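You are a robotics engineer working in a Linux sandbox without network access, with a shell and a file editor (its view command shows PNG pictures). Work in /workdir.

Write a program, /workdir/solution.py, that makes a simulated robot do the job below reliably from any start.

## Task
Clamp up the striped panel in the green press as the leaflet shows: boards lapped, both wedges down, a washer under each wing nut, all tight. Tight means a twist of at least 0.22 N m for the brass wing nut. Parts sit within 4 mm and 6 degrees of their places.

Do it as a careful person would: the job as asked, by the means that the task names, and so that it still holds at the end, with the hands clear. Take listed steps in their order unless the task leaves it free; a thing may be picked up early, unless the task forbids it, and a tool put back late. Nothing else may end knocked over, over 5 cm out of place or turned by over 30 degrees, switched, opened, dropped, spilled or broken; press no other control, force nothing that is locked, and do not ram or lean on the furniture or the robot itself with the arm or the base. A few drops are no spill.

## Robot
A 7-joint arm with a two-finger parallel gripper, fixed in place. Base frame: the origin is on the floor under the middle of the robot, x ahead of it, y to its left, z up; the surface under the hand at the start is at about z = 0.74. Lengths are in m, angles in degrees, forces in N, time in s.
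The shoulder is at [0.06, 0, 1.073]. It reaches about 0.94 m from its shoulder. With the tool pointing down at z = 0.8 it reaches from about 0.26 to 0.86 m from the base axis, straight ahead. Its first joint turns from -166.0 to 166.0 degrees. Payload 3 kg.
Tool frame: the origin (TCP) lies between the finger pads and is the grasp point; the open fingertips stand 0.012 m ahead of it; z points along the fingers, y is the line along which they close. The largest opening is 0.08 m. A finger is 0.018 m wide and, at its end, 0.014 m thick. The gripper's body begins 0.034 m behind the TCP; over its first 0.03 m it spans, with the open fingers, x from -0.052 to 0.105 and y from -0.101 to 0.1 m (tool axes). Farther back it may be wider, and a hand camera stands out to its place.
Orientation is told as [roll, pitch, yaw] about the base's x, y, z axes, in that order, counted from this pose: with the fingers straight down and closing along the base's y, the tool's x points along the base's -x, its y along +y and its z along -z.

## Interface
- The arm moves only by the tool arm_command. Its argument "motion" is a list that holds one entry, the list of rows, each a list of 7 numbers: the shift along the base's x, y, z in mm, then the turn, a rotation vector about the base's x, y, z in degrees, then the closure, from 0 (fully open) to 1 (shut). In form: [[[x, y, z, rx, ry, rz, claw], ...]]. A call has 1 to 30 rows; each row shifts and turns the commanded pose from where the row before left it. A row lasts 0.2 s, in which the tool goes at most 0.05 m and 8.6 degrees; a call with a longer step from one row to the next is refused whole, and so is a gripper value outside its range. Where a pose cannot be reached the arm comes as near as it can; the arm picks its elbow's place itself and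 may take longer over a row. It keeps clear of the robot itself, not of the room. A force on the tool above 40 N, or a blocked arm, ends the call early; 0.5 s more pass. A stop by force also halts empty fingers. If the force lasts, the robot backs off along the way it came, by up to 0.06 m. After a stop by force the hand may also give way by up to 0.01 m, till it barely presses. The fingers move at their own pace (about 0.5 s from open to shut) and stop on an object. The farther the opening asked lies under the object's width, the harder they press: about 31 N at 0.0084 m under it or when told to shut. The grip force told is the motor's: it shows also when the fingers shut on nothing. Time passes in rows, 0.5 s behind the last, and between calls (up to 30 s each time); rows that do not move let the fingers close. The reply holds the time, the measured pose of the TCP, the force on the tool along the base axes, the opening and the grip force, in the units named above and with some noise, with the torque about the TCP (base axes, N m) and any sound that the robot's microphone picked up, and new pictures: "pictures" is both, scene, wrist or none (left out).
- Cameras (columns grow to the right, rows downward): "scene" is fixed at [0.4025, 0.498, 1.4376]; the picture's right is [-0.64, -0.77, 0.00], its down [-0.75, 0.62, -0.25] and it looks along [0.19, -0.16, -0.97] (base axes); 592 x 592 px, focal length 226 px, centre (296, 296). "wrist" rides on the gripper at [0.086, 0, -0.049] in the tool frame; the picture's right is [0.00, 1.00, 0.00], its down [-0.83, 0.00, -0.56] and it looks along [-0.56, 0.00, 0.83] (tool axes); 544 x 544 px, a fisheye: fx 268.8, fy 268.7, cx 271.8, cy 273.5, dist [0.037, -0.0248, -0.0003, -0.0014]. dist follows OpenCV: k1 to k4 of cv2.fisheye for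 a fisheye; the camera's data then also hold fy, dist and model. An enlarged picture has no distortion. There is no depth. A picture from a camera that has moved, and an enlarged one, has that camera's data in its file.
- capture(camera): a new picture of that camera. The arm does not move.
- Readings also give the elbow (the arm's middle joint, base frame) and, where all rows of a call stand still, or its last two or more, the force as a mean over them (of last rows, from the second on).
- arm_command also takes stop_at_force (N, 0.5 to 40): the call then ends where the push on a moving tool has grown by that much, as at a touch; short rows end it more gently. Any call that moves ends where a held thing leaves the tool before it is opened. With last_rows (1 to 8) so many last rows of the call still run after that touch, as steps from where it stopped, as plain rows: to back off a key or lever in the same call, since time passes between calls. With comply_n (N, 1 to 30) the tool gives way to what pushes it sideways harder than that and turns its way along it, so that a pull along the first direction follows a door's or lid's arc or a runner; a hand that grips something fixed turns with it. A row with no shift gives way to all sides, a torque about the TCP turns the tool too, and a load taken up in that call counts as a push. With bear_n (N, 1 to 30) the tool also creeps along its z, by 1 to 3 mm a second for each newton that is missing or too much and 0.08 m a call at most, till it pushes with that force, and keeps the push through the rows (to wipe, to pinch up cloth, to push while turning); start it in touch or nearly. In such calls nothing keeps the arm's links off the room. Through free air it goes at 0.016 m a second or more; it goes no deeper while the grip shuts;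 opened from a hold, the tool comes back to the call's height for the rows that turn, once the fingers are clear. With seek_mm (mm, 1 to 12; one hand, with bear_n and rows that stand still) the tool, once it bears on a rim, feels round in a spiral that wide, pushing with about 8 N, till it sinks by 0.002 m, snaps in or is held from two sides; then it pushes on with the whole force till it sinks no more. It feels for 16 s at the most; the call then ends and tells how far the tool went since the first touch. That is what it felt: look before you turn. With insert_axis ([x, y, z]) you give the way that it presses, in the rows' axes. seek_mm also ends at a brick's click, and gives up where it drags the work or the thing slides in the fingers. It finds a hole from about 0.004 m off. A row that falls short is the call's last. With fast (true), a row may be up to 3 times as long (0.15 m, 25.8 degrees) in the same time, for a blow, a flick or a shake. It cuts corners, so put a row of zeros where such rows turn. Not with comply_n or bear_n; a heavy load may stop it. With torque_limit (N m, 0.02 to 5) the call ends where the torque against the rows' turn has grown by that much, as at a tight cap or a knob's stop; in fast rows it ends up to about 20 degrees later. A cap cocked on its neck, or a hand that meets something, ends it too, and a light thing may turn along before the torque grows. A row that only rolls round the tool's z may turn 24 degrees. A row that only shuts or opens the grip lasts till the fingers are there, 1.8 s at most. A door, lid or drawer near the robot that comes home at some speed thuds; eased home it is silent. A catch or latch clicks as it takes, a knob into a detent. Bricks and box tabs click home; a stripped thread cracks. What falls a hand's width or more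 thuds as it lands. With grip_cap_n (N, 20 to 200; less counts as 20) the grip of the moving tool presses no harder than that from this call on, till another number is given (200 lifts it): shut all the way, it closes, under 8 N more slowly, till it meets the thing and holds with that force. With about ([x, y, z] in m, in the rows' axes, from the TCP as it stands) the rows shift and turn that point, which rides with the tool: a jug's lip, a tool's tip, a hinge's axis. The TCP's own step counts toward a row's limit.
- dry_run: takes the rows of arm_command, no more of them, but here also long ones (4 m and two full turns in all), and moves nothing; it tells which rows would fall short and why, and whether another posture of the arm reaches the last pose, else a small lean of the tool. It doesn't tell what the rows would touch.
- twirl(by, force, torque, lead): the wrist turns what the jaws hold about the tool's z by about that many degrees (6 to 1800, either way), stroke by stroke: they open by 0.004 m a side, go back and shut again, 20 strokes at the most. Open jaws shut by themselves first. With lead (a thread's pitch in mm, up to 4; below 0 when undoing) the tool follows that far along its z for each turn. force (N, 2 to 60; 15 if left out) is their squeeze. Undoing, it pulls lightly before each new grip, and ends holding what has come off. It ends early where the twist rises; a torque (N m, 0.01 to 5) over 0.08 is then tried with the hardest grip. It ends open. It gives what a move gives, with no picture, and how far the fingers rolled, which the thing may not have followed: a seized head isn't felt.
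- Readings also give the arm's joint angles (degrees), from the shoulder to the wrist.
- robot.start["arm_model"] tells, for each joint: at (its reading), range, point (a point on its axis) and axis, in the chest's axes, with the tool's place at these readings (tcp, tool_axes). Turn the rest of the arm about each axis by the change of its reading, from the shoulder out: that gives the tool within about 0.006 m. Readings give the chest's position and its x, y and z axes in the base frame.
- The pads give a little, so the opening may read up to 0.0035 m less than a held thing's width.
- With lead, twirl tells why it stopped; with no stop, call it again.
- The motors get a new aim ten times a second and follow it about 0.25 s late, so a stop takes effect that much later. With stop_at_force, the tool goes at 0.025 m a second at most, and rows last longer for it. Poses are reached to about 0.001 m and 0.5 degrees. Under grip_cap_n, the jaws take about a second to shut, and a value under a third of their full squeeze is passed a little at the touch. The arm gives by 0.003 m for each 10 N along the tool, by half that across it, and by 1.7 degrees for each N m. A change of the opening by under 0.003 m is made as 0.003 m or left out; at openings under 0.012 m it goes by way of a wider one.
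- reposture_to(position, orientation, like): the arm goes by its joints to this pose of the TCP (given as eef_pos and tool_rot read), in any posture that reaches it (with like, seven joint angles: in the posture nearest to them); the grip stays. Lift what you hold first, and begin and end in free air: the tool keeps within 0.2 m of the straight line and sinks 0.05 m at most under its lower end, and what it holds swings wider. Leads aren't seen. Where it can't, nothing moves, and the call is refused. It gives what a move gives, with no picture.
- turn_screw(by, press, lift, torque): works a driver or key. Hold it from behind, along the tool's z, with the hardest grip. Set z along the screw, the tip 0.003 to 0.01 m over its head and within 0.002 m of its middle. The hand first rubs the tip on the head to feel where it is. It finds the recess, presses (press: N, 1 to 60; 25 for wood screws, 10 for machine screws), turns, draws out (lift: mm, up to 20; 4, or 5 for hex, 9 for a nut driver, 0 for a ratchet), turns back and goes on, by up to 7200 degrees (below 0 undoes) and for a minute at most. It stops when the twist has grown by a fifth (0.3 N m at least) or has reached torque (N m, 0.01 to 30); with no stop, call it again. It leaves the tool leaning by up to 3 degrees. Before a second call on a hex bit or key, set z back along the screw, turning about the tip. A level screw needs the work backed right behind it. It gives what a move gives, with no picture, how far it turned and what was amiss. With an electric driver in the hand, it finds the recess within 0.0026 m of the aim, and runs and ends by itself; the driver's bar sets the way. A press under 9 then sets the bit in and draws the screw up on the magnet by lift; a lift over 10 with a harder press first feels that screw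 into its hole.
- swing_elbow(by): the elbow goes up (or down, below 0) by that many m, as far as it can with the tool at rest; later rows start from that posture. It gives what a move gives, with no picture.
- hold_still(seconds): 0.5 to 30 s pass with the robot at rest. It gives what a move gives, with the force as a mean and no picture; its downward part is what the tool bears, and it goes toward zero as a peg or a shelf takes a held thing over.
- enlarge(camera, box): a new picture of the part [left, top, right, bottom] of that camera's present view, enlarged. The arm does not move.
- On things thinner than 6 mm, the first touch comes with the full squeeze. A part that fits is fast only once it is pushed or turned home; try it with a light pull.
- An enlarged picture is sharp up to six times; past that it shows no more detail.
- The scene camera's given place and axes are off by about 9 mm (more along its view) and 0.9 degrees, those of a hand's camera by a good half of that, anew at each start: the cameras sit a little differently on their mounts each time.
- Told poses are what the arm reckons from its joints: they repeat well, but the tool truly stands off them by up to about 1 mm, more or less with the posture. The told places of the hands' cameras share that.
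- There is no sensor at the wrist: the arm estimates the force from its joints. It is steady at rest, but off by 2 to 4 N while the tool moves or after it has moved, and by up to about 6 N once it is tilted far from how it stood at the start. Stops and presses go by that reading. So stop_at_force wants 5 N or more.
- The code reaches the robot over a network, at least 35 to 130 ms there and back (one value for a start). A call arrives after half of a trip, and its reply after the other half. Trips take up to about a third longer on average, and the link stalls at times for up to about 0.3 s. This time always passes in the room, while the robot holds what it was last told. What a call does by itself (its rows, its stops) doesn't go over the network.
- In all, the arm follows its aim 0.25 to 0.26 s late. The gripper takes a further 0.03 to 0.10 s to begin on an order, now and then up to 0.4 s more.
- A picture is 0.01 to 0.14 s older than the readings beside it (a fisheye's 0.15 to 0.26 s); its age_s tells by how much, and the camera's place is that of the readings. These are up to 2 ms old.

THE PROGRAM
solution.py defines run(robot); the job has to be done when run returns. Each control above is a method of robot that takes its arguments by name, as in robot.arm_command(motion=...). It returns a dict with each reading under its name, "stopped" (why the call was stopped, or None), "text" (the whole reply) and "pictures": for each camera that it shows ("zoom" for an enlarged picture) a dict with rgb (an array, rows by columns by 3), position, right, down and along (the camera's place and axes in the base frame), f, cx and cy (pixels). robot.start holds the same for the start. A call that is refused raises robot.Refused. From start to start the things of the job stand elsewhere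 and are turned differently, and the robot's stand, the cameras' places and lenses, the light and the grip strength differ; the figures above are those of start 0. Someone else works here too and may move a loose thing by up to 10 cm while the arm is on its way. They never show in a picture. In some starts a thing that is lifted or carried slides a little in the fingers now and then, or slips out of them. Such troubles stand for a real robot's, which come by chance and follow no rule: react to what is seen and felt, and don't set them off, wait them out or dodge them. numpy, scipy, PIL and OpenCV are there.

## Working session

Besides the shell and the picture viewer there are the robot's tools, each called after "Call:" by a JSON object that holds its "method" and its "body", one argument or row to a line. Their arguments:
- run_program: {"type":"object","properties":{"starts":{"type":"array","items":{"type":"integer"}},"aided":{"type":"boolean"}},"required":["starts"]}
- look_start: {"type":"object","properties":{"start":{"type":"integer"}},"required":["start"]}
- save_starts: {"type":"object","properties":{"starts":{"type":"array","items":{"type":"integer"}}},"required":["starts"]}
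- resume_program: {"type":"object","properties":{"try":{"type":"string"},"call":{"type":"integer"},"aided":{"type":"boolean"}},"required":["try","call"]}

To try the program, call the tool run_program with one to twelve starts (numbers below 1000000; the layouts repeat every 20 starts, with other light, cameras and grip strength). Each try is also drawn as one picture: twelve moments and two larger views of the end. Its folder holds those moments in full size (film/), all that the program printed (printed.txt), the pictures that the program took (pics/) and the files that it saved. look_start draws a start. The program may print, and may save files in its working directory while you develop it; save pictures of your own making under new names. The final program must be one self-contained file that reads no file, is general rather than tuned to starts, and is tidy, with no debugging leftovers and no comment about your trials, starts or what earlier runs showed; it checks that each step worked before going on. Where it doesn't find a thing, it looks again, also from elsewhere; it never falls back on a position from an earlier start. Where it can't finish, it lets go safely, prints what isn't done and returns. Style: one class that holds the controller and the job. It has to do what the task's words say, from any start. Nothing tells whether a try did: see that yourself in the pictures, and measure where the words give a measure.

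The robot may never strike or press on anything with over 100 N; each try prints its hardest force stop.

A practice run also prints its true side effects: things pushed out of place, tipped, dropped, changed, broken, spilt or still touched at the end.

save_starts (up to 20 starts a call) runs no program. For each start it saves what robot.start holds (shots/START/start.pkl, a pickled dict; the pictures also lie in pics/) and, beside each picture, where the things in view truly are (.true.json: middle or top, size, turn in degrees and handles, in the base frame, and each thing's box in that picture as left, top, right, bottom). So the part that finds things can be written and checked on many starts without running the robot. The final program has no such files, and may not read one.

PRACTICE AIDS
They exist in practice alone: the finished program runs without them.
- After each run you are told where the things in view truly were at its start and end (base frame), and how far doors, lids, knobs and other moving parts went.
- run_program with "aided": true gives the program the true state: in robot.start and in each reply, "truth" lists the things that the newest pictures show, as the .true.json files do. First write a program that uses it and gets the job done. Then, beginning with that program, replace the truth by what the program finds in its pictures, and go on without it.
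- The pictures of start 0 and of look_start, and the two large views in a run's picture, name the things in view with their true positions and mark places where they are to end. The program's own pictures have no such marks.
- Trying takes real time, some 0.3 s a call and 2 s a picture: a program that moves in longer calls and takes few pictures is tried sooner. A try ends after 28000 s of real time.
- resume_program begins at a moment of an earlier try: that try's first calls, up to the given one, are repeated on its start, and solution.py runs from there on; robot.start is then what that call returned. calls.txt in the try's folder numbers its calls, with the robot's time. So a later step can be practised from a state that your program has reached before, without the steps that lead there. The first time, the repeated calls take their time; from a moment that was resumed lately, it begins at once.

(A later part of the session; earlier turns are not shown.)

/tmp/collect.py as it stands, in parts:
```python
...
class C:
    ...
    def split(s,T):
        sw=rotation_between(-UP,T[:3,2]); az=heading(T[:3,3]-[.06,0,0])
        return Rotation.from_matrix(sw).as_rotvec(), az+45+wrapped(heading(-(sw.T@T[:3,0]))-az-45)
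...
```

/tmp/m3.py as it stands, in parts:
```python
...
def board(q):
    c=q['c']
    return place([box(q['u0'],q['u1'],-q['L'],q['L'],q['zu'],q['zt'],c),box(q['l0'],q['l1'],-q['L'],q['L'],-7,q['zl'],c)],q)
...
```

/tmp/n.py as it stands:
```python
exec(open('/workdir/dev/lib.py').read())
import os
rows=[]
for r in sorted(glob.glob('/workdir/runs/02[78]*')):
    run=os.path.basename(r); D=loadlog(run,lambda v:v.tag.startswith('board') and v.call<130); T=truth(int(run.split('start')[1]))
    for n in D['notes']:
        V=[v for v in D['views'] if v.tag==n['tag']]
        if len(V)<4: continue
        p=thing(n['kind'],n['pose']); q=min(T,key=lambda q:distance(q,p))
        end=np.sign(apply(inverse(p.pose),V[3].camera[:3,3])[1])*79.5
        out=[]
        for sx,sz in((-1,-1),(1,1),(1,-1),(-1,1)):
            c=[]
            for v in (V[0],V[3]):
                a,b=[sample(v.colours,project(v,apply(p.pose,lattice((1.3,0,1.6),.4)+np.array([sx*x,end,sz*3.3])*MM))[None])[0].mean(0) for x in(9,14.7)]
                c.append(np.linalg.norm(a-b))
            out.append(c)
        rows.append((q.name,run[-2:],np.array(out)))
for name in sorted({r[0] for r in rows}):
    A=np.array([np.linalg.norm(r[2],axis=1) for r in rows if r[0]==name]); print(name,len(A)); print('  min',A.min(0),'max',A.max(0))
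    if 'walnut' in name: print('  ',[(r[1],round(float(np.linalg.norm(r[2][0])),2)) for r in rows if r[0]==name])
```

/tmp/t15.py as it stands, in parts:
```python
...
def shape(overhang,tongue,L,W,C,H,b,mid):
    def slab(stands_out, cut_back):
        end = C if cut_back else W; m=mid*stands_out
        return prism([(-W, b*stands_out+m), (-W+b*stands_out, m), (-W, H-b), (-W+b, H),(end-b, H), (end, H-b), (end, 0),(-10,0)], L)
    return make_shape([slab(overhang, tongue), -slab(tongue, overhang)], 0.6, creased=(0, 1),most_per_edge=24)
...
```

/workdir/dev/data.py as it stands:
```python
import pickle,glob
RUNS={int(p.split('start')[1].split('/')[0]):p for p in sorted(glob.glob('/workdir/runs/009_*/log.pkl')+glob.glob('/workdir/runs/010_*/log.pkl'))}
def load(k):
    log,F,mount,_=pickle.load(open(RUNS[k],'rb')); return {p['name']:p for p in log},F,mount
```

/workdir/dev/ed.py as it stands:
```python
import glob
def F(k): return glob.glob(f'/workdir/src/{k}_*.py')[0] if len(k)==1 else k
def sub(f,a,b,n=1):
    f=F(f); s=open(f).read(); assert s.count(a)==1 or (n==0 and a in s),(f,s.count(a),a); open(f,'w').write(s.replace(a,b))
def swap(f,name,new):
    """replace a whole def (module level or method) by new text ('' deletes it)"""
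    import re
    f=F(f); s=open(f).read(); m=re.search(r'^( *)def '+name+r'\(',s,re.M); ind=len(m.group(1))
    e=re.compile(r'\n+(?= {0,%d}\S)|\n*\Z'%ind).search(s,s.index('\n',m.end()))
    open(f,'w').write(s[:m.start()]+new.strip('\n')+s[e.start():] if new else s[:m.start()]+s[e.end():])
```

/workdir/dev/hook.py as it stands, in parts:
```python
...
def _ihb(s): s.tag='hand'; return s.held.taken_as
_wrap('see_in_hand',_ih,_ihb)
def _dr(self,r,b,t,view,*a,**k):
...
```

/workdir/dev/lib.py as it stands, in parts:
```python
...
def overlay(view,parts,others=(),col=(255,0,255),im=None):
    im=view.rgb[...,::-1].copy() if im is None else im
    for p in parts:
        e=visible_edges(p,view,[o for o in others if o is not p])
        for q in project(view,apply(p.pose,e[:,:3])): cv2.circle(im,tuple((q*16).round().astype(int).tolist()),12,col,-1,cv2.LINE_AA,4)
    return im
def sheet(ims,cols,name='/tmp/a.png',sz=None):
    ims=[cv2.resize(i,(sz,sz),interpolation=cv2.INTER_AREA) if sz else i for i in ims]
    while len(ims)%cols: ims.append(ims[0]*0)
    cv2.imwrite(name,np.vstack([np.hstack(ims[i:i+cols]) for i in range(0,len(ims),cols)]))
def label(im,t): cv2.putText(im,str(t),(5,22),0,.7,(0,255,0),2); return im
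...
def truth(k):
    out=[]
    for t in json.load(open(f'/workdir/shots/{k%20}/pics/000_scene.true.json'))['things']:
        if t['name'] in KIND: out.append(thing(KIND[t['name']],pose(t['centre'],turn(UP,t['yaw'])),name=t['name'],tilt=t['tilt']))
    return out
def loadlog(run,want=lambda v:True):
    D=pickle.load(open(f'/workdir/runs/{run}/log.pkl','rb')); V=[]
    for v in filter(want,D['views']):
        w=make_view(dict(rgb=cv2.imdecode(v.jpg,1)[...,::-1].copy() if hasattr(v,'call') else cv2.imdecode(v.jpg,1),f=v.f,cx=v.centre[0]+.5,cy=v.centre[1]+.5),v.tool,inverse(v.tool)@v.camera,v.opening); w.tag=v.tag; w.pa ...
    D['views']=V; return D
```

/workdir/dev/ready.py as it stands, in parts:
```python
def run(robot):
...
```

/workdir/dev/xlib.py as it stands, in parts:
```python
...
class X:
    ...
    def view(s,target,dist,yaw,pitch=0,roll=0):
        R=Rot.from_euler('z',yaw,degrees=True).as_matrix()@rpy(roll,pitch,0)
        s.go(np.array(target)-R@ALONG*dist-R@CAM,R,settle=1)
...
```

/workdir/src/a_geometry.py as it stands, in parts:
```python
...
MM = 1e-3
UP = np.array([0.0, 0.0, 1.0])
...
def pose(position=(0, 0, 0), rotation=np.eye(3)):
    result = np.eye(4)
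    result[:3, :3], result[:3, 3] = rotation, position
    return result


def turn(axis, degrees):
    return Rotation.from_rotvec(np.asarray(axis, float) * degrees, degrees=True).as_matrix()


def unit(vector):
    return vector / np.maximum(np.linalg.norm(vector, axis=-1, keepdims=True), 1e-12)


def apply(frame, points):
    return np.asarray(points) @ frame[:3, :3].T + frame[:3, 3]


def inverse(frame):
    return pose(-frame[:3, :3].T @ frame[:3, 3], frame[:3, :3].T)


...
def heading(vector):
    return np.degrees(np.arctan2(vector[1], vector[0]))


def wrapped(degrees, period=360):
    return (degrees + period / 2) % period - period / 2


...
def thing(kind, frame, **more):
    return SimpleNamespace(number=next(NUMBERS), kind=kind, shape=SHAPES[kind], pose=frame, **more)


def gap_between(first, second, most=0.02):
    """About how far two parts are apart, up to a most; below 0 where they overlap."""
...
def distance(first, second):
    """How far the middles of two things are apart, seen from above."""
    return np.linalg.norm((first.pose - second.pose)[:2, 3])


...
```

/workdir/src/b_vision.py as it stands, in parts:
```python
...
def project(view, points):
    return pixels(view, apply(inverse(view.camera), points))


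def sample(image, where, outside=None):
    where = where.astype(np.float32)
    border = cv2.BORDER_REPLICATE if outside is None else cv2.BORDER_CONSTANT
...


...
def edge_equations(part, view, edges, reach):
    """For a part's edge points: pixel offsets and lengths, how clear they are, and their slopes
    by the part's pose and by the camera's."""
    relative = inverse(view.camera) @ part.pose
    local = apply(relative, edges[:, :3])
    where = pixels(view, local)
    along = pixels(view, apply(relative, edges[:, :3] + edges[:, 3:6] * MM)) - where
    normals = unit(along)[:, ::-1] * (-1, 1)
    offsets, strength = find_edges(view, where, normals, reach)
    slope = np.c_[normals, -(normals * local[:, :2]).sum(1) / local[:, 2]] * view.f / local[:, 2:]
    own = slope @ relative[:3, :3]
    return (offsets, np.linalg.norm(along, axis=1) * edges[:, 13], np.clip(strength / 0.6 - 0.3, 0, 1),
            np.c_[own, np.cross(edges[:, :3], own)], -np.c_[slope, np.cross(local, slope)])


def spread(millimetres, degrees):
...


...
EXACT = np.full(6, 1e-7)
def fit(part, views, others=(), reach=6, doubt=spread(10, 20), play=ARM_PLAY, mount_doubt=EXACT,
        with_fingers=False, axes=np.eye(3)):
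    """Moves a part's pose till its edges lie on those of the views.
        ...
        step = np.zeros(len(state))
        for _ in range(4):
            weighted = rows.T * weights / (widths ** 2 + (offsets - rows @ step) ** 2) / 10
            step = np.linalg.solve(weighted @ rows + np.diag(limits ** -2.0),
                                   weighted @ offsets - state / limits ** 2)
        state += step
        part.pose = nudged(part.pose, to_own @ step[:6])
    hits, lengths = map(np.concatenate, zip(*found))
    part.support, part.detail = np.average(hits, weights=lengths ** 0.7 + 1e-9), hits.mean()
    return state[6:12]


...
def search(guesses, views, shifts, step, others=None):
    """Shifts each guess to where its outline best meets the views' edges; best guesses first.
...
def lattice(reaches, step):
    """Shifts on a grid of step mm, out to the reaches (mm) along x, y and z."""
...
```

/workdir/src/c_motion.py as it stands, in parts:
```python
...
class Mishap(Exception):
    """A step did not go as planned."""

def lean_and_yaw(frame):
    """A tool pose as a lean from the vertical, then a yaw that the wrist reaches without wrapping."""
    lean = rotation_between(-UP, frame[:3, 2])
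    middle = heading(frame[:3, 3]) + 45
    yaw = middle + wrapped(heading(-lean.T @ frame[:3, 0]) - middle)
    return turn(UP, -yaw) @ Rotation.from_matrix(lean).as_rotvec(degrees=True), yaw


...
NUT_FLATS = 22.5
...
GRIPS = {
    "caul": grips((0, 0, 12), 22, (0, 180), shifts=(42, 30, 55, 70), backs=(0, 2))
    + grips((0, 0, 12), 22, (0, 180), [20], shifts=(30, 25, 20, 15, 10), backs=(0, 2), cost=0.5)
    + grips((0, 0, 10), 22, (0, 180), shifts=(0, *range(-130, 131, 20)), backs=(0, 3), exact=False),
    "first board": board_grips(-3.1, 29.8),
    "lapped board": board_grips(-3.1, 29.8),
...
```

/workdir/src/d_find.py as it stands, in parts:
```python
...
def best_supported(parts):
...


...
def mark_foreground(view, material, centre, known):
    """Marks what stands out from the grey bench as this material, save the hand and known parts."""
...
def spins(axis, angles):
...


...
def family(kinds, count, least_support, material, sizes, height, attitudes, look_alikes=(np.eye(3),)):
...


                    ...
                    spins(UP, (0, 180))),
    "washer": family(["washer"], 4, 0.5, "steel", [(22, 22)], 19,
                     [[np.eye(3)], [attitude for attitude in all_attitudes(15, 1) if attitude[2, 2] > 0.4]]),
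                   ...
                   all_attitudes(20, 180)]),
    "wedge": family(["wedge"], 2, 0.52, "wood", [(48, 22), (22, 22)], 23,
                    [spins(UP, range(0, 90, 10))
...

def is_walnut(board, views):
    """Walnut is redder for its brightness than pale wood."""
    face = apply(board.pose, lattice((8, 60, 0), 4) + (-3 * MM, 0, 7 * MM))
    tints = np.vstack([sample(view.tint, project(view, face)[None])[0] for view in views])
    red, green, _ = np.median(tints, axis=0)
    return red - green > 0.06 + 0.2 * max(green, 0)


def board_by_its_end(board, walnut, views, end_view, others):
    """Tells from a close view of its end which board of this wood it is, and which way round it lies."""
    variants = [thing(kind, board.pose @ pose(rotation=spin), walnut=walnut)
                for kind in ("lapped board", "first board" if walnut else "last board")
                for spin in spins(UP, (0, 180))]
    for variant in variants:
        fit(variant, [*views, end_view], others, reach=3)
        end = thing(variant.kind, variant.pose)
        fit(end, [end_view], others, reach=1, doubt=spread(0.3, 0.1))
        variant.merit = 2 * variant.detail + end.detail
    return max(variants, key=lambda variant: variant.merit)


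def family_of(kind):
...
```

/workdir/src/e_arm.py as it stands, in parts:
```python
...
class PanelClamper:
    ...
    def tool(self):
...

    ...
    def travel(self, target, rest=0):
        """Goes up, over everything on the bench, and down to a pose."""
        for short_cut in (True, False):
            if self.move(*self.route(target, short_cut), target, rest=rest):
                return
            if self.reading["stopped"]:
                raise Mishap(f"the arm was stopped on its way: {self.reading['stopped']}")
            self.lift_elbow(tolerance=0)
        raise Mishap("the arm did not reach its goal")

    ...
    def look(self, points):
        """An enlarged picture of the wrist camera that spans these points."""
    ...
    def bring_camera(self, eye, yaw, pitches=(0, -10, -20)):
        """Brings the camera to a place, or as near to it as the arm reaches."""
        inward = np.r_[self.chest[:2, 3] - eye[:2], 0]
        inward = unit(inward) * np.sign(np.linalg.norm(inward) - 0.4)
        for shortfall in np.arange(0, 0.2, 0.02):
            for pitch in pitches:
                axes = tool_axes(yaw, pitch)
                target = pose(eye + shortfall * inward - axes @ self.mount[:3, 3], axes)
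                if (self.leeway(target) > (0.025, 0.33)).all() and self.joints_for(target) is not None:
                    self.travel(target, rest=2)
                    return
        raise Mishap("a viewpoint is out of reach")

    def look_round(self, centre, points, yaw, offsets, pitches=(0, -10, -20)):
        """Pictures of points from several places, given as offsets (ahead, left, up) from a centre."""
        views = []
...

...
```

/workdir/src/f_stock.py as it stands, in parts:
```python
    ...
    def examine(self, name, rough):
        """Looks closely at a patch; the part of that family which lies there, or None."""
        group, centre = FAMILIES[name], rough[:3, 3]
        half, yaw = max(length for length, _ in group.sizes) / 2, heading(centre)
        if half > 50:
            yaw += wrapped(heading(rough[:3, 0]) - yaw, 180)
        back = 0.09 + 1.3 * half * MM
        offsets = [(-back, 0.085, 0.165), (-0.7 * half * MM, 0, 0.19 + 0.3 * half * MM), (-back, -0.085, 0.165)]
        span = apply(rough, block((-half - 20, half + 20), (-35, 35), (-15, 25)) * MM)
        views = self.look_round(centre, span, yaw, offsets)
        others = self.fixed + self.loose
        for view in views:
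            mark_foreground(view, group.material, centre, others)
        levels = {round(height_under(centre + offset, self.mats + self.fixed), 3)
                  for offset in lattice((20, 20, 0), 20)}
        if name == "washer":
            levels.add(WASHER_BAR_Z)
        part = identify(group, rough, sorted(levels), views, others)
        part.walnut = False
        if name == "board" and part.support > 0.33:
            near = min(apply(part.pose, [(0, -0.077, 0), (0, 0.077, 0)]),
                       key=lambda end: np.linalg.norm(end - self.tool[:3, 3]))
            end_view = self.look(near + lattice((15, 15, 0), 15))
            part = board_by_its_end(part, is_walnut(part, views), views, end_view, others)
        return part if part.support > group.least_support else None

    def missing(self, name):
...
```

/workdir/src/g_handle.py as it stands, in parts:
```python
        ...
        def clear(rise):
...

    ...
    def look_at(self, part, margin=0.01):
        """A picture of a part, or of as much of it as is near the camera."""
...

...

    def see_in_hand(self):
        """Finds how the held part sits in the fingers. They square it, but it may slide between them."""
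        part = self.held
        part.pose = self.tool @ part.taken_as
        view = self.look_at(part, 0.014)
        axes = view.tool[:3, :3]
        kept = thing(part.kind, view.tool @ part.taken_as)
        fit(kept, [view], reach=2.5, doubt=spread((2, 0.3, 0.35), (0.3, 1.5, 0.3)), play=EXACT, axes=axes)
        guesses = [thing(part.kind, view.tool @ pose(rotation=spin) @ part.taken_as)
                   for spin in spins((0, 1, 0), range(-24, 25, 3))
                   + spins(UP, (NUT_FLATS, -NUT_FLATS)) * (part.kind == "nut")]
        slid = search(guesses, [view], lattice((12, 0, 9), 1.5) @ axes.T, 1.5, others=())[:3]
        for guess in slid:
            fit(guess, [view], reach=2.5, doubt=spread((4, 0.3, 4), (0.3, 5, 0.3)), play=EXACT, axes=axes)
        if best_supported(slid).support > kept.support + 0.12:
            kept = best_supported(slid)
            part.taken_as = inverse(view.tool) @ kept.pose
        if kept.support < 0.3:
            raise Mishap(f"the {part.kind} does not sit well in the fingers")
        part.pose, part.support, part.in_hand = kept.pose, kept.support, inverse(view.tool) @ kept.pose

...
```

```bash
cd /workdir && python3 - <<'E'
s=open('/tmp/n.py').read()
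s=s[:s.index("for name in sorted")].replace("rows.append((q.name,run[-2:],np.array(out)))","""out=np.array(out); f=[unit(apply(inverse(p.pose),v.camera[:3,3])-(0,end*MM,0))[1]*np.sign(end) for v in (V[0],V[3])]
        want=np.array({'first board':[0,1,0,0],'lapped board':[1,1,0,0],'last board':[1,0,0,0]}[q.kind],bool)
        if out[want].min()<.9 or out[~want].max()>.9 or min(f)<.35: print(run[-2:],n['tag'],q.name[:12],out.T.round(1).tolist(),np.round(f,2))""")
exec(s)
E
```

```text
t0 board4 walnut edge  [[0.20000000298023224, 2.0, 0.800000011920929, 0.4000000059604645], [0.20000000298023224, 0.20000000298023224, 0.6000000238418579, 0.30000001192092896]] [0.51 0.51]
t0 board5 walnut lappe [[2.700000047683716, 3.0, 0.800000011920929, 0.6000000238418579], [3.4000000953674316, 0.4000000059604645, 0.800000011920929, 0.4000000059604645]] [0.51 0.51]
t0 board7 pale lapped  [[4.5, 0.699999988079071, 0.8999999761581421, 0.5], [3.9000000953674316, 1.600000023841858, 1.100000023841858, 0.5]] [0.51 0.51]
t0 board8 pale lapped  [[4.400000095367432, 1.2999999523162842, 0.699999988079071, 0.30000001192092896], [3.799999952316284, 1.600000023841858, 1.100000023841858, 0.30000001192092896]] [0.51 0.5 ]
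t0 board9 walnut lappe [[2.200000047683716, 4.699999809265137, 1.2000000476837158, 0.6000000238418579], [4.400000095367432, 3.0999999046325684, 0.20000000298023224, 0.5]] [0.53 0.52]
14 board8 walnut edge  [[0.4000000059604645, 0.6000000238418579, 0.5, 0.5], [0.20000000298023224, 1.7000000476837158, 0.5, 0.4000000059604645]] [0.51 0.5 ]
14 board11 walnut lappe [[0.4000000059604645, 0.10000000149011612, 0.10000000149011612, 0.10000000149011612], [3.9000000953674316, 1.2000000476837158, 2.799999952316284, 0.5]] [0.52 0.51]
14 board12 pale lapped  [[4.699999809265137, 0.5, 0.800000011920929, 0.30000001192092896], [4.099999904632568, 1.899999976158142, 0.8999999761581421, 0.4000000059604645]] [0.51 0.51]
14 board13 pale lapped  [[4.400000095367432, 0.5, 0.8999999761581421, 0.20000000298023224], [4.0, 1.5, 1.0, 0.30000001192092896]] [0.51 0.5 ]
21 board4 walnut edge  [[0.4000000059604645, 2.4000000953674316, 0.8999999761581421, 0.6000000238418579], [0.5, 0.10000000149011612, 0.30000001192092896, 2.5999999046325684]] [0.52 0.5 ]
21 board6 walnut lappe [[2.5999999046325684, 2.5999999046325684, 0.4000000059604645, 0.5], [3.799999952316284, 0.6000000238418579, 0.699999988079071, 0.30000001192092896]] [0.52 0.5 ]
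21 board7 pale lapped  [[4.900000095367432, 0.4000000059604645, 1.0, 0.4000000059604645], [4.400000095367432, 1.399999976158142, 1.100000023841858, 0.4000000059604645]] [0.52 0.51]
21 board8 pale lapped  [[4.5, 1.2999999523162842, 1.0, 0.30000001192092896], [4.199999809265137, 0.8999999761581421, 1.0, 0.4000000059604645]] [0.56 0.5 ]
22 board4 walnut edge  [[0.10000000149011612, 3.0, 1.399999976158142, 0.30000001192092896], [0.4000000059604645, 0.4000000059604645, 1.5, 0.20000000298023224]] [0.52 0.51]
22 board8 pale lapped  [[3.0999999046325684, 0.20000000298023224, 0.10000000149011612, 0.30000001192092896], [5.5, 1.0, 0.10000000149011612, 0.30000001192092896]] [0.51 0.52]
22 board9 pale lapped  [[5.599999904632568, 0.5, 1.2000000476837158, 0.4000000059604645], [3.700000047683716, 3.700000047683716, 1.0, 0.30000001192092896]] [0.62 0.6 ]
23 board5 walnut lappe [[2.5999999046325684, 3.0, 0.6000000238418579, 0.5], [2.799999952316284, 0.800000011920929, 0.699999988079071, 0.5]] [0.5  0.52]
23 board7 pale lapped  [[4.0, 1.7999999523162842, 0.6000000238418579, 0.4000000059604645], [4.400000095367432, 2.5, 1.0, 0.5]] [0.5  0.51]
23 board8 walnut lappe [[2.0, 4.699999809265137, 1.100000023841858, 0.20000000298023224], [2.9000000953674316, 3.200000047683716, 0.4000000059604645, 0.20000000298023224]] [0.51 0.53]
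23 board9 pale lapped  [[2.9000000953674316, 0.699999988079071, 0.30000001192092896, 0.0], [4.800000190734863, 2.4000000953674316, 0.10000000149011612, 0.20000000298023224]] [0.62 0.53]
24 board4 walnut edge  [[0.30000001192092896, 2.0, 1.0, 0.5], [0.30000001192092896, 1.2999999523162842, 0.699999988079071, 0.4000000059604645]] [0.51 0.5 ]
24 board6 walnut lappe [[3.5, 2.4000000953674316, 1.0, 0.5], [3.299999952316284, 0.699999988079071, 0.800000011920929, 0.5]] [0.52 0.5 ]
24 board7 pale lapped  [[4.800000190734863, 0.8999999761581421, 0.8999999761581421, 0.5], [4.0, 1.2000000476837158, 0.8999999761581421, 0.5]] [0.52 0.51]
24 board8 pale lapped  [[0.20000000298023224, 2.9000000953674316, 0.800000011920929, 1.399999976158142], [2.4000000953674316, 0.6000000238418579, 1.0, 0.30000001192092896]] [0.57 0.53]
25 board4 walnut edge  [[0.6000000238418579, 3.299999952316284, 0.8999999761581421, 0.699999988079071], [3.0, 0.4000000059604645, 0.10000000149011612, 0.800000011920929]] [0.5  0.51]
25 board7 pale lapped  [[4.400000095367432, 1.2999999523162842, 0.8999999761581421, 0.30000001192092896], [4.0, 1.2000000476837158, 0.8999999761581421, 0.30000001192092896]] [0.51 0.51]
25 board8 pale lapped  [[4.800000190734863, 2.0, 0.8999999761581421, 0.30000001192092896], [4.400000095367432, 1.0, 1.100000023841858, 0.4000000059604645]] [0.59 0.51]
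26 board4 walnut edge  [[0.30000001192092896, 2.9000000953674316, 0.699999988079071, 0.6000000238418579], [0.4000000059604645, 1.2999999523162842, 0.8999999761581421, 0.6000000238418579]] [0.5  0.52]
26 board7 pale lapped  [[5.0, 1.600000023841858, 1.100000023841858, 0.5], [4.699999809265137, 0.10000000149011612, 1.0, 0.4000000059604645]] [0.5  0.52]
26 board9 pale lapped  [[4.599999904632568, 1.899999976158142, 0.800000011920929, 0.30000001192092896], [4.400000095367432, 0.20000000298023224, 0.8999999761581421, 0.30000001192092896]] [0.57 0.51]
27 board4 walnut edge  [[0.30000001192092896, 2.700000047683716, 0.20000000298023224, 0.8999999761581421], [0.4000000059604645, 0.699999988079071, 0.20000000298023224, 0.5]] [0.52 0.5 ]
27 board5 pale edge bo [[5.099999904632568, 0.20000000298023224, 0.10000000149011612, 5.699999809265137], [2.5999999046325684, 0.30000001192092896, 0.10000000149011612, 0.10000000149011612]] [0.52 0.5 ]
27 board6 walnut lappe [[2.4000000953674316, 3.200000047683716, 0.6000000238418579, 0.5], [3.0, 0.4000000059604645, 0.699999988079071, 0.5]] [0.49 0.52]
27 board7 pale lapped  [[4.300000190734863, 1.100000023841858, 0.800000011920929, 0.5], [4.5, 1.2999999523162842, 0.8999999761581421, 0.5]] [0.5  0.52]
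27 board8 pale lapped  [[4.800000190734863, 1.2999999523162842, 1.0, 0.30000001192092896], [4.400000095367432, 1.2999999523162842, 1.100000023841858, 0.30000001192092896]] [0.56 0.49]
28 board5 walnut lappe [[3.5, 2.5999999046325684, 0.8999999761581421, 0.4000000059604645], [3.5, 0.8999999761581421, 0.800000011920929, 0.4000000059604645]] [0.51 0.5 ]
28 board7 pale lapped  [[4.400000095367432, 0.8999999761581421, 0.8999999761581421, 0.5], [3.9000000953674316, 1.5, 0.8999999761581421, 0.6000000238418579]] [0.52 0.51]
28 board8 pale lapped  [[4.0, 1.2999999523162842, 1.0, 0.30000001192092896], [3.9000000953674316, 2.0, 1.100000023841858, 0.30000001192092896]] [0.5 0.5]
29 board5 walnut lappe [[2.9000000953674316, 2.4000000953674316, 1.0, 0.5], [3.4000000953674316, 2.0999999046325684, 0.699999988079071, 0.6000000238418579]] [0.51 0.51]
29 board7 pale lapped  [[4.099999904632568, 0.8999999761581421, 0.800000011920929, 0.5], [4.099999904632568, 2.5, 0.8999999761581421, 0.4000000059604645]] [0.51 0.51]
29 board8 walnut lappe [[0.30000001192092896, 4.599999904632568, 0.4000000059604645, 0.30000001192092896], [3.5, 2.700000047683716, 0.4000000059604645, 0.4000000059604645]] [0.51 0.51]
29 board9 pale lapped  [[5.099999904632568, 1.0, 0.8999999761581421, 0.4000000059604645], [4.099999904632568, 3.4000000953674316, 1.0, 0.4000000059604645]] [0.68 0.57]
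30 board4 walnut edge  [[0.20000000298023224, 3.299999952316284, 0.6000000238418579, 0.5], [0.20000000298023224, 0.5, 0.6000000238418579, 0.5]] [0.51 0.51]
30 board5 walnut lappe [[2.0999999046325684, 3.9000000953674316, 0.5, 0.5], [2.799999952316284, 0.4000000059604645, 0.699999988079071, 0.5]] [0.52 0.51]
30 board6 pale lapped  [[4.400000095367432, 1.2000000476837158, 0.800000011920929, 0.5], [3.9000000953674316, 2.0999999046325684, 1.0, 0.5]] [0.51 0.51]
30 board8 pale lapped  [[4.900000095367432, 1.5, 1.2000000476837158, 0.6000000238418579], [5.400000095367432, 3.700000047683716, 1.2999999523162842, 0.5]] [0.62 0.49]
30 board9 walnut lappe [[1.7999999523162842, 3.700000047683716, 1.100000023841858, 0.4000000059604645], [1.899999976158142, 5.0, 0.20000000298023224, 0.10000000149011612]] [0.52 0.53]
```

```bash
cd /workdir && python3 - <<'E'
exec(open('/workdir/dev/ed.py').read())
swap('d','board_by_its_end','''
def tongue_evidence(board, views, others):
    """Above 0 if the board's top ends short of its +x side, below 0 if it runs out to it."""
    rims = [thing(kind, board.pose) for kind in ("lapped board", "last board")]
    for rim in rims:
        rim.shape = copy(rim.shape)
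        rim.shape.edges = rim.shape.edges[(rim.shape.edges[:, :3:2] > (10 * MM, 5 * MM)).all(1)]
        fit(rim, views, others, reach=1, doubt=spread(0.3, 0.1))
    return rims[0].support - rims[1].support


def overhang_evidence(board, view, side=-1):
    """Above 0 if a view shows a notch under this side of the board's near end, below 0 if solid wood."""
    behind = apply(inverse(board.pose), view.camera[:3, 3])[1]
    middles = np.array([(side * x, np.copysign(79.5, behind), -3.3) for x in (9, 14.7)]) * MM
    spots = project(view, apply(board.pose, middles[:, None] + lattice((1.3, 0, 1.6), 0.4)))
    if abs(behind) < 0.13 or sample(view.clear, spots, 0).min() < 0.99:
        return 0.0
    inner, outer = sample(view.colours, spots).mean(1)
    return min(np.linalg.norm(inner - outer) - 1.3, 1.0)
''')
E
cat > /tmp/n.py <<'E'
exec(open('/workdir/dev/lib.py').read())
import os
from multiprocessing import Pool
cv2.setNumThreads(1)
def one(r):
    rows=[]
    run=os.path.basename(r); D=loadlog(run,lambda v:v.tag.startswith('board') and v.call<130); T=truth(int(run.split('start')[1]))
    for n in D['notes']:
        V=[v for v in D['views'] if v.tag==n['tag']]
        if len(V)<4: continue
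        others=[thing(*o) for o in n['others']]
        for v in V: mark_foreground(v,'wood',n['rough'][:3,3],others)
        var=[thing('lapped board',n['pose']@pose(rotation=s)) for s in spins(UP,(0,180))]
        for p in var: fit(p,V[:3],others,reach=3)
        p=best_supported(var); q=min(T,key=lambda q:distance(q,p))
        ok=abs(wrapped(heading(p.pose[:3,0])-heading(q.pose[:3,0])))<9
        rows.append((q.name,run[-2:],(1 if ok else -1)*abs(var[0].support-var[1].support),tongue_evidence(p,V[:3],others),[overhang_evidence(p,v,-1 if ok else 1) for v in V[:3]],sum(overhang_evidence(p,v,1 if ok else -1) for v in V[:3])))
    return rows
rows=sum(Pool(2).map(one,sorted(glob.glob('/workdir/runs/02[78]*'))),[])
for name in sorted({r[0] for r in rows}):
    A=np.array([(r[2],r[3],sum(r[4]),r[5]) for r in rows if r[0]==name]); print(name,len(A),'dir,tongue,over,other: min',A.min(0),'max',A.max(0))
    print('   ',[(r[1],np.array(r[4],float).round(1).tolist()) for r in rows if r[0]==name and abs(sum(r[4]))<1.2])
E
python3 /tmp/n.py
```

```text
pale edge board 12 dir,tongue,over,other: min [-0.02 -0.9   1.03 -2.48] max [ 0.07 -0.63  2.   -1.31]
    [('14', [0.0, 0.0, 1.0])]
pale lapped board 24 dir,tongue,over,other: min [ 0.16 -0.1  -0.36 -2.31] max [ 0.34  0.54  2.   -0.29]
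    [('24', [-1.1, 0.0, 0.7])]
walnut edge board 12 dir,tongue,over,other: min [ 0.14 -0.01 -2.24 -1.96] max [0.3  0.43 0.27 0.41]
    [('25', [-0.7, 0.0, 1.0])]
walnut lapped board 23 dir,tongue,over,other: min [ 0.17  0.09  0.04 -1.7 ] max [ 0.37  0.59  2.   -0.21]
    [('14', [-1.0, 0.0, 1.0]), ('25', [0.6, 0.0, 0.4]), ('28', [0.6, 0.0, 0.2]), ('29', [-1.0, 0.0, 1.0])]
```

```bash
cd /workdir && cat > /tmp/v.py <<'E'
exec(open('/workdir/dev/lib.py').read())
ims=[]
for run,tag,i in (('027_start14','board11',0),('028_start29','board8',0),('028_start24','board8',0),('028_start25','board4',2)):
    D=loadlog(run,lambda v:v.tag==tag); n=[n for n in D['notes'] if n['tag']==tag][0]; v=D['views'][i]
    e=np.sign(apply(inverse(n['pose']),v.camera[:3,3])[1])*.0795
    c=project(v,apply(n['pose'],(0,e,0)))
    ims.append(cv2.resize(cv2.getRectSubPix(v.rgb[...,::-1].copy(),(200,200),tuple(c)),None,fx=2,fy=2))
sheet(ims,4)
E
python3 /tmp/v.py
```

```text
(no output)
```

View /tmp/a.png

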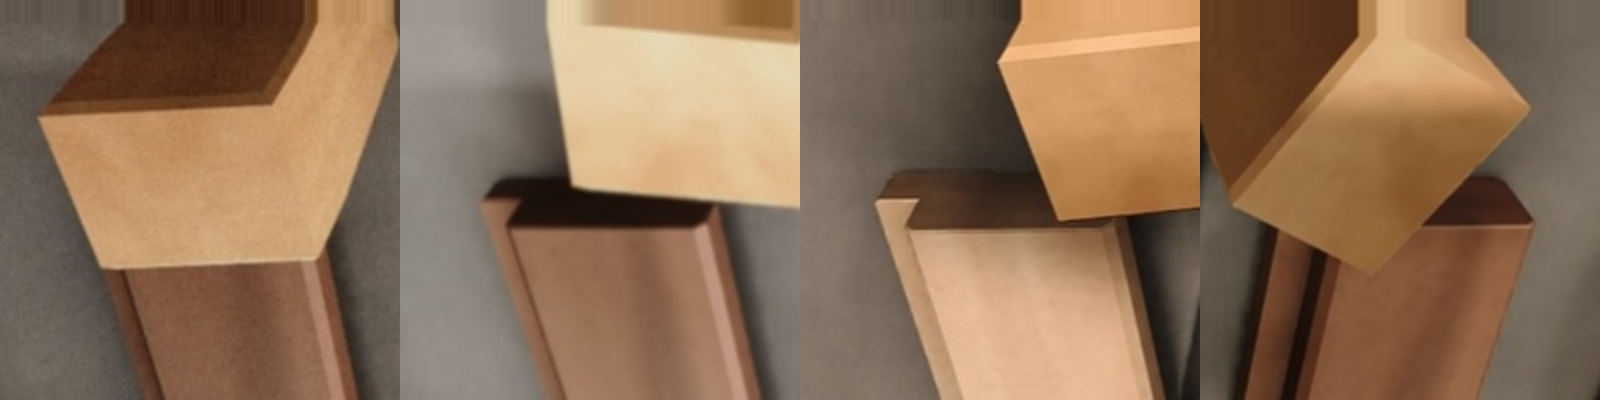

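```bash
cd /workdir && cat > /tmp/e2.py <<'E'
exec(open('/workdir/dev/ed.py').read())
swap('d','tongue_evidence','''
def has_plain_top(board, views, others):
    """Whether a board's top runs out to its +x side, where the others have their tongue."""
    rims = [thing(kind, board.pose) for kind in ("last board", "lapped board")]
    for rim in rims:
        rim.shape = copy(rim.shape)
        rim.shape.edges = rim.shape.edges[(rim.shape.edges[:, :3:2] > (10 * MM, 5 * MM)).all(1)]
        fit(rim, views, others, reach=1, doubt=spread(0.3, 0.1))
    return rims[0].support > rims[1].support + 0.35
''')
sub('f','''        part.walnut = False
        if name == "board" and part.support > 0.33:
            near = min(apply(part.pose, [(0, -0.077, 0), (0, 0.077, 0)]),
                       key=lambda end: np.linalg.norm(end - self.tool[:3, 3]))
            end_view = self.look(near + lattice((15, 15, 0), 15))
            part = board_by_its_end(part, is_walnut(part, views), views, end_view, others)
        return part if part.support > group.least_support else None
''','''        if part.support < group.least_support or any(gap_between(part, other) < -4 * MM for other in others):
            return None
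        part.walnut = name == "board" and is_walnut(part, views)
        return self.tell_board(part, views, others) if name == "board" else part

    def tell_board(self, board, views, others):
        """Tells which of the boards of its wood this one is, and which way round it lies."""
        variants = [thing("lapped board", board.pose @ pose(rotation=spin)) for spin in spins(UP, (0, 180))]
        for variant in variants:
            fit(variant, views, others, reach=3)
        lapped, kind = best_supported(variants), "lapped board"
        if board.walnut:
            known = any(other.kind == "first board" for other in others)
            if self.weigh_ends(lapped, views, others, sides=[-1]) < 0.1 - 0.4 * known:
                kind = "first board"
        elif has_plain_top(lapped, views, others):
            kind = "last board"
            if self.weigh_ends(lapped, views, others, sides=[-1, 1]) < 0:
                lapped.pose = lapped.pose @ pose(rotation=turn(UP, 180))
        board = thing(kind, lapped.pose, walnut=board.walnut)
        fit(board, views, others, reach=2)
        return board

    def weigh_ends(self, board, views, others, sides):
        """The evidence for an overhang on a board's -x side; looks at its ends till that is clear."""
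        def weigh(view):
            return sum(-side * overhang_evidence(board, view, side) for side in sides)

        evidence = sum(map(weigh, views))
        outward = board.pose[:3, 1] * np.sign(board.pose[:2, 1] @ board.pose[:2, 3])
        for ahead, left in ((outward, 0), (-outward, 0.04), (-outward, -0.04)):
            if abs(evidence) < 1.3:
                end = board.pose[:3, 3] - 0.08 * ahead
                with suppress(OutOfReach):
                    view, = self.look_round(end, end + lattice((20, 20, 0), 20), heading(ahead), [(-0.12, left, 0.165)])
                    mark_foreground(view, "wood", end, others)
                    evidence += weigh(view)
        return evidence
''')
sub('c','''def lean_and_yaw''','''class OutOfReach(Mishap):
    """The arm cannot come to a pose."""


def lean_and_yaw''')
sub('e','raise Mishap("the arm did not reach its goal")','raise OutOfReach("the arm did not reach its goal")')
sub('e','raise Mishap("a viewpoint is out of reach")','raise OutOfReach("a viewpoint is out of reach")')
sub('e','''        inward = np.r_[self.chest[:2, 3] - eye[:2], 0]
        inward = unit(inward) * np.sign(np.linalg.norm(inward) - 0.4)
        for shortfall in np.arange(0, 0.2, 0.02):''','''        middle = 0.42 * unit((eye if self.bench is None else self.bench[:3, 3])[:2])
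        inward = unit(np.r_[middle - eye[:2], 0])
        for shortfall in np.arange(0, 0.25, 0.02):''')
# wedge before nut
s=open(F('d')).read()
a=s.index('    "washer": family('); b=s.index('    "wedge": family('); c=s.index('}\n',b)
open(F('d'),'w').write(s[:a]+s[b:c]+s[a:b]+s[c:])
sub('d','''def is_walnut(''','''def relocate(part, view, others, pivot, twists, reaches, doubts):
    """Finds a part near its known pose in one view. The farther off a pose is, the better it must fit.

    It is sought turned by the twists and shifted within the reaches (mm), in the axes of the pivot.
    The two doubts are those of a part that has stayed and of one that has not. Tells whether it stayed.
    """
    axes, expected = pivot[:3, :3], inverse(pivot) @ part.pose
    guesses = [thing(part.kind, pivot @ pose(rotation=twist) @ expected) for twist in twists]
    guesses = [thing(part.kind, part.pose), thing(part.kind, part.pose),
               *search(guesses, [view], lattice(reaches, 1.5) @ axes.T, 1.5, others)[:4]]
    for index, guess in enumerate(guesses):
        fit(guess, [view], others, reach=2.5, doubt=doubts[index > 0], play=EXACT, axes=axes)
        change = inverse(pivot) @ guess.pose @ inverse(expected)
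        off = np.linalg.norm(change[:3, 3]) / MM + np.degrees(Rotation.from_matrix(change[:3, :3]).magnitude())
        guess.merit = guess.support - (index > 0) * min(0.03 + 0.008 * off, 0.15)
    best = max(guesses, key=lambda guess: guess.merit)
    part.pose, part.support = best.pose, best.support
    return best is guesses[0]


def is_walnut(''')
swap('g','see_in_hand','''
    def see_in_hand(self):
        """Finds how the held part sits in the fingers. They square it, but it may slide between them."""
        part = self.held
        if self.opening < 2.5 * MM:
            raise Mishap(f"the {part.kind} has slipped out of the fingers")
        part.pose = self.tool @ part.taken_as
        view = self.look_at(part, 0.014)
        part.pose = view.tool @ part.taken_as
        twists = spins((0, 1, 0), range(-24, 25, 3)) + spins(UP, (NUT_FLATS, -NUT_FLATS)) * (part.kind == "nut")
        doubts = spread((2, 0.3, 0.35), (0.3, 1.5, 0.3)), spread((4, 0.3, 4), (0.3, 5, 0.3))
        stayed = relocate(part, view, (), view.tool, twists, (12, 0, 9), doubts)
        if part.support < 0.25:
            raise Mishap(f"the {part.kind} does not sit well in the fingers")
        part.in_hand = inverse(view.tool) @ part.pose
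        if not stayed:
            part.taken_as = part.in_hand
''')
E
python3 /tmp/e2.py; cat > dev/slide.py <<'E'
exec(open('/workdir/dev/lib.py').read())
import os
from multiprocessing import Pool
cv2.setNumThreads(1)
def one(r):
    run=os.path.basename(r); out=[]; rng=np.random.default_rng(0)
    try: D=loadlog(run,lambda v:v.tag=='hand')
    except Exception: return []
    for v in D['views']:
        if not v.parts: continue
        p=v.parts[0]; h=inverse(v.tool)@p.pose
        if run<'028' and 'board' in p.kind:   # logged fits may be false: take the nominal grip
            h=min((inverse(g.pose) for g in GRIPS[p.kind] if g.exact and round(abs(g.pose[1,3])*1e3) in(8,40)),key=lambda g:np.linalg.norm(g[:3,:3]-h[:3,:3])+10*np.linalg.norm(g[:3,3]-h[:3,3])) if run>'027' else h
        twists = spins((0, 1, 0), range(-24, 25, 3)); doubts = spread((2, 0.3, 0.35), (0.3, 1.5, 0.3)), spread((4, 0.3, 4), (0.3, 5, 0.3))
        ref=thing(p.kind,v.tool@h); fit(ref,[v],reach=2.5,doubt=doubts[0],play=EXACT,axes=v.tool[:3,:3]); h=inverse(v.tool)@ref.pose
        for size in (0,1,1):
            q=thing(p.kind,v.tool@pose(rng.uniform(-1,1,3)*(6,0,4)*MM*size,turn((0,1,0),size*rng.uniform(-8,8)))@h)
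            st=relocate(q,v,(),v.tool,twists,(12,0,9),doubts); d=inverse(v.tool)@q.pose@inverse(h)
            out.append((family_of(p.kind),size,run,v.call,ref.support,q.support,d[0,3]*1e3,d[2,3]*1e3,Rotation.from_matrix(d[:3,:3]).as_rotvec(degrees=True)[1]))
    return out
R=sum(Pool(2).map(one,[r for a in sys.argv[1:] for r in sorted(glob.glob('/workdir/runs/'+a))],1),[])
for k in sorted({r[:2] for r in R}):
    A=[r for r in R if r[:2]==k]; bad=[r for r in A if abs(r[6])>1 or abs(r[7])>1.5 or abs(r[8])>3]
    print(k,len(A),'min sup %.2f'%min(r[5] for r in A),'bad',len(bad),' | '.join(f'{r[2][1:3]}/{r[2][9:]}#{r[3]} {r[4]:.2f}>{r[5]:.2f} {r[6]:.1f} {r[7]:.1f} {r[8]:.0f}' for r in bad[:5]))
E
time python3 dev/slide.py '01[5-9]*' '02[0-7]*'
```

```text
Traceback (most recent call last):
  File "/workdir/dev/slide.py", line 21, in <module>
    R=sum(Pool(2).map(one,[r for a in sys.argv[1:] for r in sorted(glob.glob('/workdir/runs/'+a))],1),[])
TypeError: can only concatenate list (not "NoneType") to list

real	0m4.823s
user	0m8.088s
sys	0m0.448s
```

```bash
cd /workdir && tail -8 dev/slide.py | head -4 | cut -c1-100; python3 - <<'E'
exec(open('/workdir/dev/lib.py').read())
print([n for n in ('one','sum','map') if n in globals()])
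E
```

```text
            q=thing(p.kind,v.tool@pose(rng.uniform(-1,1,3)*(6,0,4)*MM*size,turn((0,1,0),size*rng.uni
            st=relocate(q,v,(),v.tool,twists,(12,0,9),doubts); d=inverse(v.tool)@q.pose@inverse(h)
            out.append((family_of(p.kind),size,run,v.call,ref.support,q.support,d[0,3]*1e3,d[2,3]*1e
    return out
[]
```

```bash
cd /workdir && sed -i 's/^R=sum(Pool(2).map(one,\(.*\),1),\[\])$/with Pool(2) as PL: R=[x for o in PL.imap(one,\1) for x in o or []]/' dev/slide.py && time python3 dev/slide.py '01[5-9]*' '02[0-7]*'
```

```text
('board', 0) 6 min sup 0.49 bad 0 
('board', 1) 12 min sup 0.43 bad 9 16/0#215 0.50>0.43 12.1 -0.6 -22 | 16/0#236 0.64>0.57 4.8 -0.7 -1 | 16/0#236 0.64>0.65 3.2 -0.5 -0 | 16/0#256 0.54>0.51 3.6 -0.9 -0 | 16/0#256 0.54>0.50 3.7 -1.1 -0
('caul', 0) 4 min sup 0.73 bad 0 
('caul', 1) 8 min sup 0.74 bad 0 
('nut', 0) 2 min sup 0.62 bad 0 
('nut', 1) 4 min sup 0.51 bad 2 23/0#588 0.61>0.51 -1.8 2.4 -7 | 23/0#590 0.61>0.56 2.0 -1.6 -1
('washer', 0) 4 min sup 0.52 bad 0 
('washer', 1) 8 min sup 0.53 bad 2 22/0#507 0.64>0.60 1.8 -1.5 1 | 22/0#527 0.60>0.60 -1.5 1.4 -1
('wedge', 0) 3 min sup 0.74 bad 0 
('wedge', 1) 6 min sup 0.69 bad 2 17/0#343 0.79>0.69 -3.0 1.3 3 | 19/0#404 0.73>0.75 -2.3 1.0 3
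real	0m4.396s
user	0m7.623s
sys	0m0.443s
```

```bash
cd /workdir && sed -i "s/if not v.parts: continue/if not v.parts or v.parts[0].kind=='press': continue/; s/for x in o or \[\]/for x in o/" dev/slide.py; cat > /tmp/v.py <<'E'
exec(open('/workdir/dev/lib.py').read())
ims=[]
for run,c in (('027_start14',248),('027_start14',287),('027_start14',414),('016_start0',236),('023_start0',588),('022_start0',507),('019_start0',404),('027_start14',200)):
    v=loadlog(run,lambda v:v.tag=='hand' and abs(v.call-c)<=1)['views'][0]; ims.append(label(overlay(v,v.parts[:1]),c))
sheet(ims,4,sz=420)
E
python3 /tmp/v.py
```

```text
(no output)
```

View /tmp/a.png

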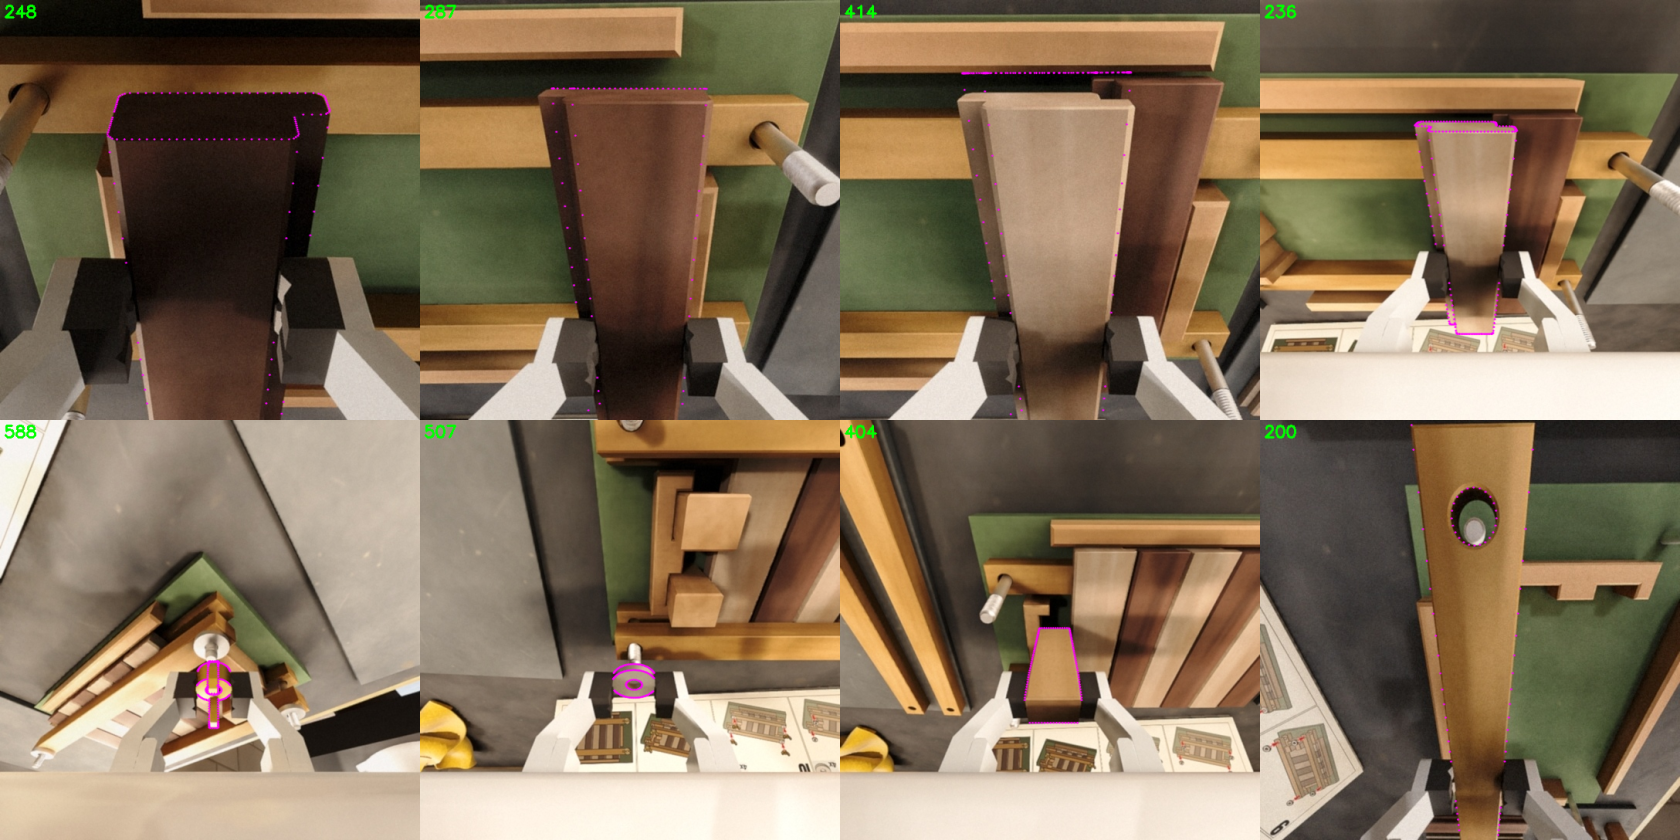

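```bash
cd /workdir && cp src/b_vision.py /tmp/b.bak && cp src/d_find.py /tmp/d.bak && for cfg in "0.7 0.7" "1 0.3" "0.5 0.2"; do set -- $cfg; cp /tmp/b.bak src/b_vision.py; cp /tmp/d.bak src/d_find.py; python3 - <<E
exec(open('/workdir/dev/ed.py').read())
sub('b','np.linalg.norm(along, axis=1) * edges[:, 13]','np.linalg.norm(along, axis=1) ** $1 * edges[:, 13] ** $2'); sub('b','lengths ** 0.7','lengths')
sub('d','min(0.03 + 0.008 * off, 0.15)','min(0.01 + 0.004 * off, 0.1)')
E
echo "== $cfg"; python3 dev/slide.py '01[5-9]*' '02[0-7]*' | cut -c1-260; done; cp /tmp/b.bak src/b_vision.py
```

```text
== 0.7 0.7
('board', 0) 46 min sup 0.22 bad 27 27/0#242 0.09>0.57 2.7 1.5 -14 | 27/0#245 0.12>0.62 2.7 0.5 -12 | 27/0#251 0.19>0.61 3.0 0.6 -9 | 27/0#301 0.57>0.62 3.1 0.0 -0 | 27/0#304 0.40>0.72 2.1 0.7 -2
('board', 1) 92 min sup 0.23 bad 80 16/0#215 0.50>0.43 12.1 -0.6 -22 | 16/0#236 0.64>0.57 4.8 -0.7 -1 | 16/0#236 0.64>0.65 3.2 -0.5 -0 | 16/0#256 0.54>0.51 3.6 -0.9 -0 | 16/0#256 0.54>0.50 3.7 -1.1 -0
('caul', 0) 12 min sup 0.73 bad 0 
('caul', 1) 24 min sup 0.72 bad 1 27/0#215 0.70>0.75 0.5 -2.1 -2
('nut', 0) 2 min sup 0.62 bad 0 
('nut', 1) 4 min sup 0.62 bad 0 
('washer', 0) 4 min sup 0.52 bad 0 
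('washer', 1) 8 min sup 0.53 bad 1 22/0#527 0.60>0.60 -1.5 1.4 -1
('wedge', 0) 3 min sup 0.74 bad 0 
('wedge', 1) 6 min sup 0.73 bad 1 19/0#404 0.73>0.75 -2.3 1.0 3
== 1 0.3
('board', 0) 46 min sup 0.25 bad 32 27/0#239 0.40>0.64 12.4 3.8 -27 | 27/0#242 0.09>0.65 2.7 1.5 -14 | 27/0#245 0.12>0.66 2.7 0.5 -12 | 27/0#251 0.17>0.68 3.0 0.6 -9 | 27/0#301 0.54>0.63 3.1 0.0 -0
('board', 1) 92 min sup 0.26 bad 87 16/0#215 0.46>0.60 13.1 1.8 -28 | 16/0#215 0.46>0.56 11.0 5.8 -28 | 16/0#236 0.59>0.61 15.4 -1.5 -3 | 16/0#236 0.59>0.63 3.2 -0.5 -0 | 16/0#256 0.52>0.55 5.3 3.5 -3
('caul', 0) 12 min sup 0.75 bad 0 
('caul', 1) 24 min sup 0.72 bad 1 27/0#215 0.74>0.74 0.5 -2.1 -2
('nut', 0) 2 min sup 0.62 bad 0 
('nut', 1) 4 min sup 0.63 bad 0 
('washer', 0) 4 min sup 0.52 bad 0 
('washer', 1) 8 min sup 0.53 bad 1 22/0#527 0.60>0.59 -1.5 1.4 -1
('wedge', 0) 3 min sup 0.74 bad 0 
('wedge', 1) 6 min sup 0.74 bad 1 19/0#404 0.74>0.75 -2.3 1.0 3
== 0.5 0.2
('board', 0) 46 min sup 0.24 bad 33 16/0#215 0.48>0.58 9.0 9.5 -28 | 27/0#239 0.41>0.69 12.4 3.8 -27 | 27/0#242 0.10>0.67 2.7 1.5 -14 | 27/0#245 0.13>0.65 2.7 0.5 -12 | 27/0#251 0.19>0.69 3.0 0.6 -9
('board', 1) 92 min sup 0.26 bad 86 16/0#215 0.48>0.65 13.1 1.8 -28 | 16/0#215 0.48>0.62 11.0 5.8 -28 | 16/0#236 0.59>0.59 15.4 -1.5 -3 | 16/0#236 0.59>0.60 3.2 -0.5 -0 | 16/0#256 0.54>0.55 5.3 3.5 -3
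('caul', 0) 12 min sup 0.76 bad 0 
('caul', 1) 24 min sup 0.72 bad 0 
('nut', 0) 2 min sup 0.62 bad 0 
('nut', 1) 4 min sup 0.62 bad 0 
('washer', 0) 4 min sup 0.53 bad 0 
('washer', 1) 8 min sup 0.53 bad 1 22/0#527 0.60>0.60 -1.5 1.4 -1
('wedge', 0) 3 min sup 0.73 bad 0 
('wedge', 1) 6 min sup 0.75 bad 2 19/0#404 0.73>0.75 -2.3 1.0 3 | 19/0#404 0.73>0.75 -2.3 1.0 3
```

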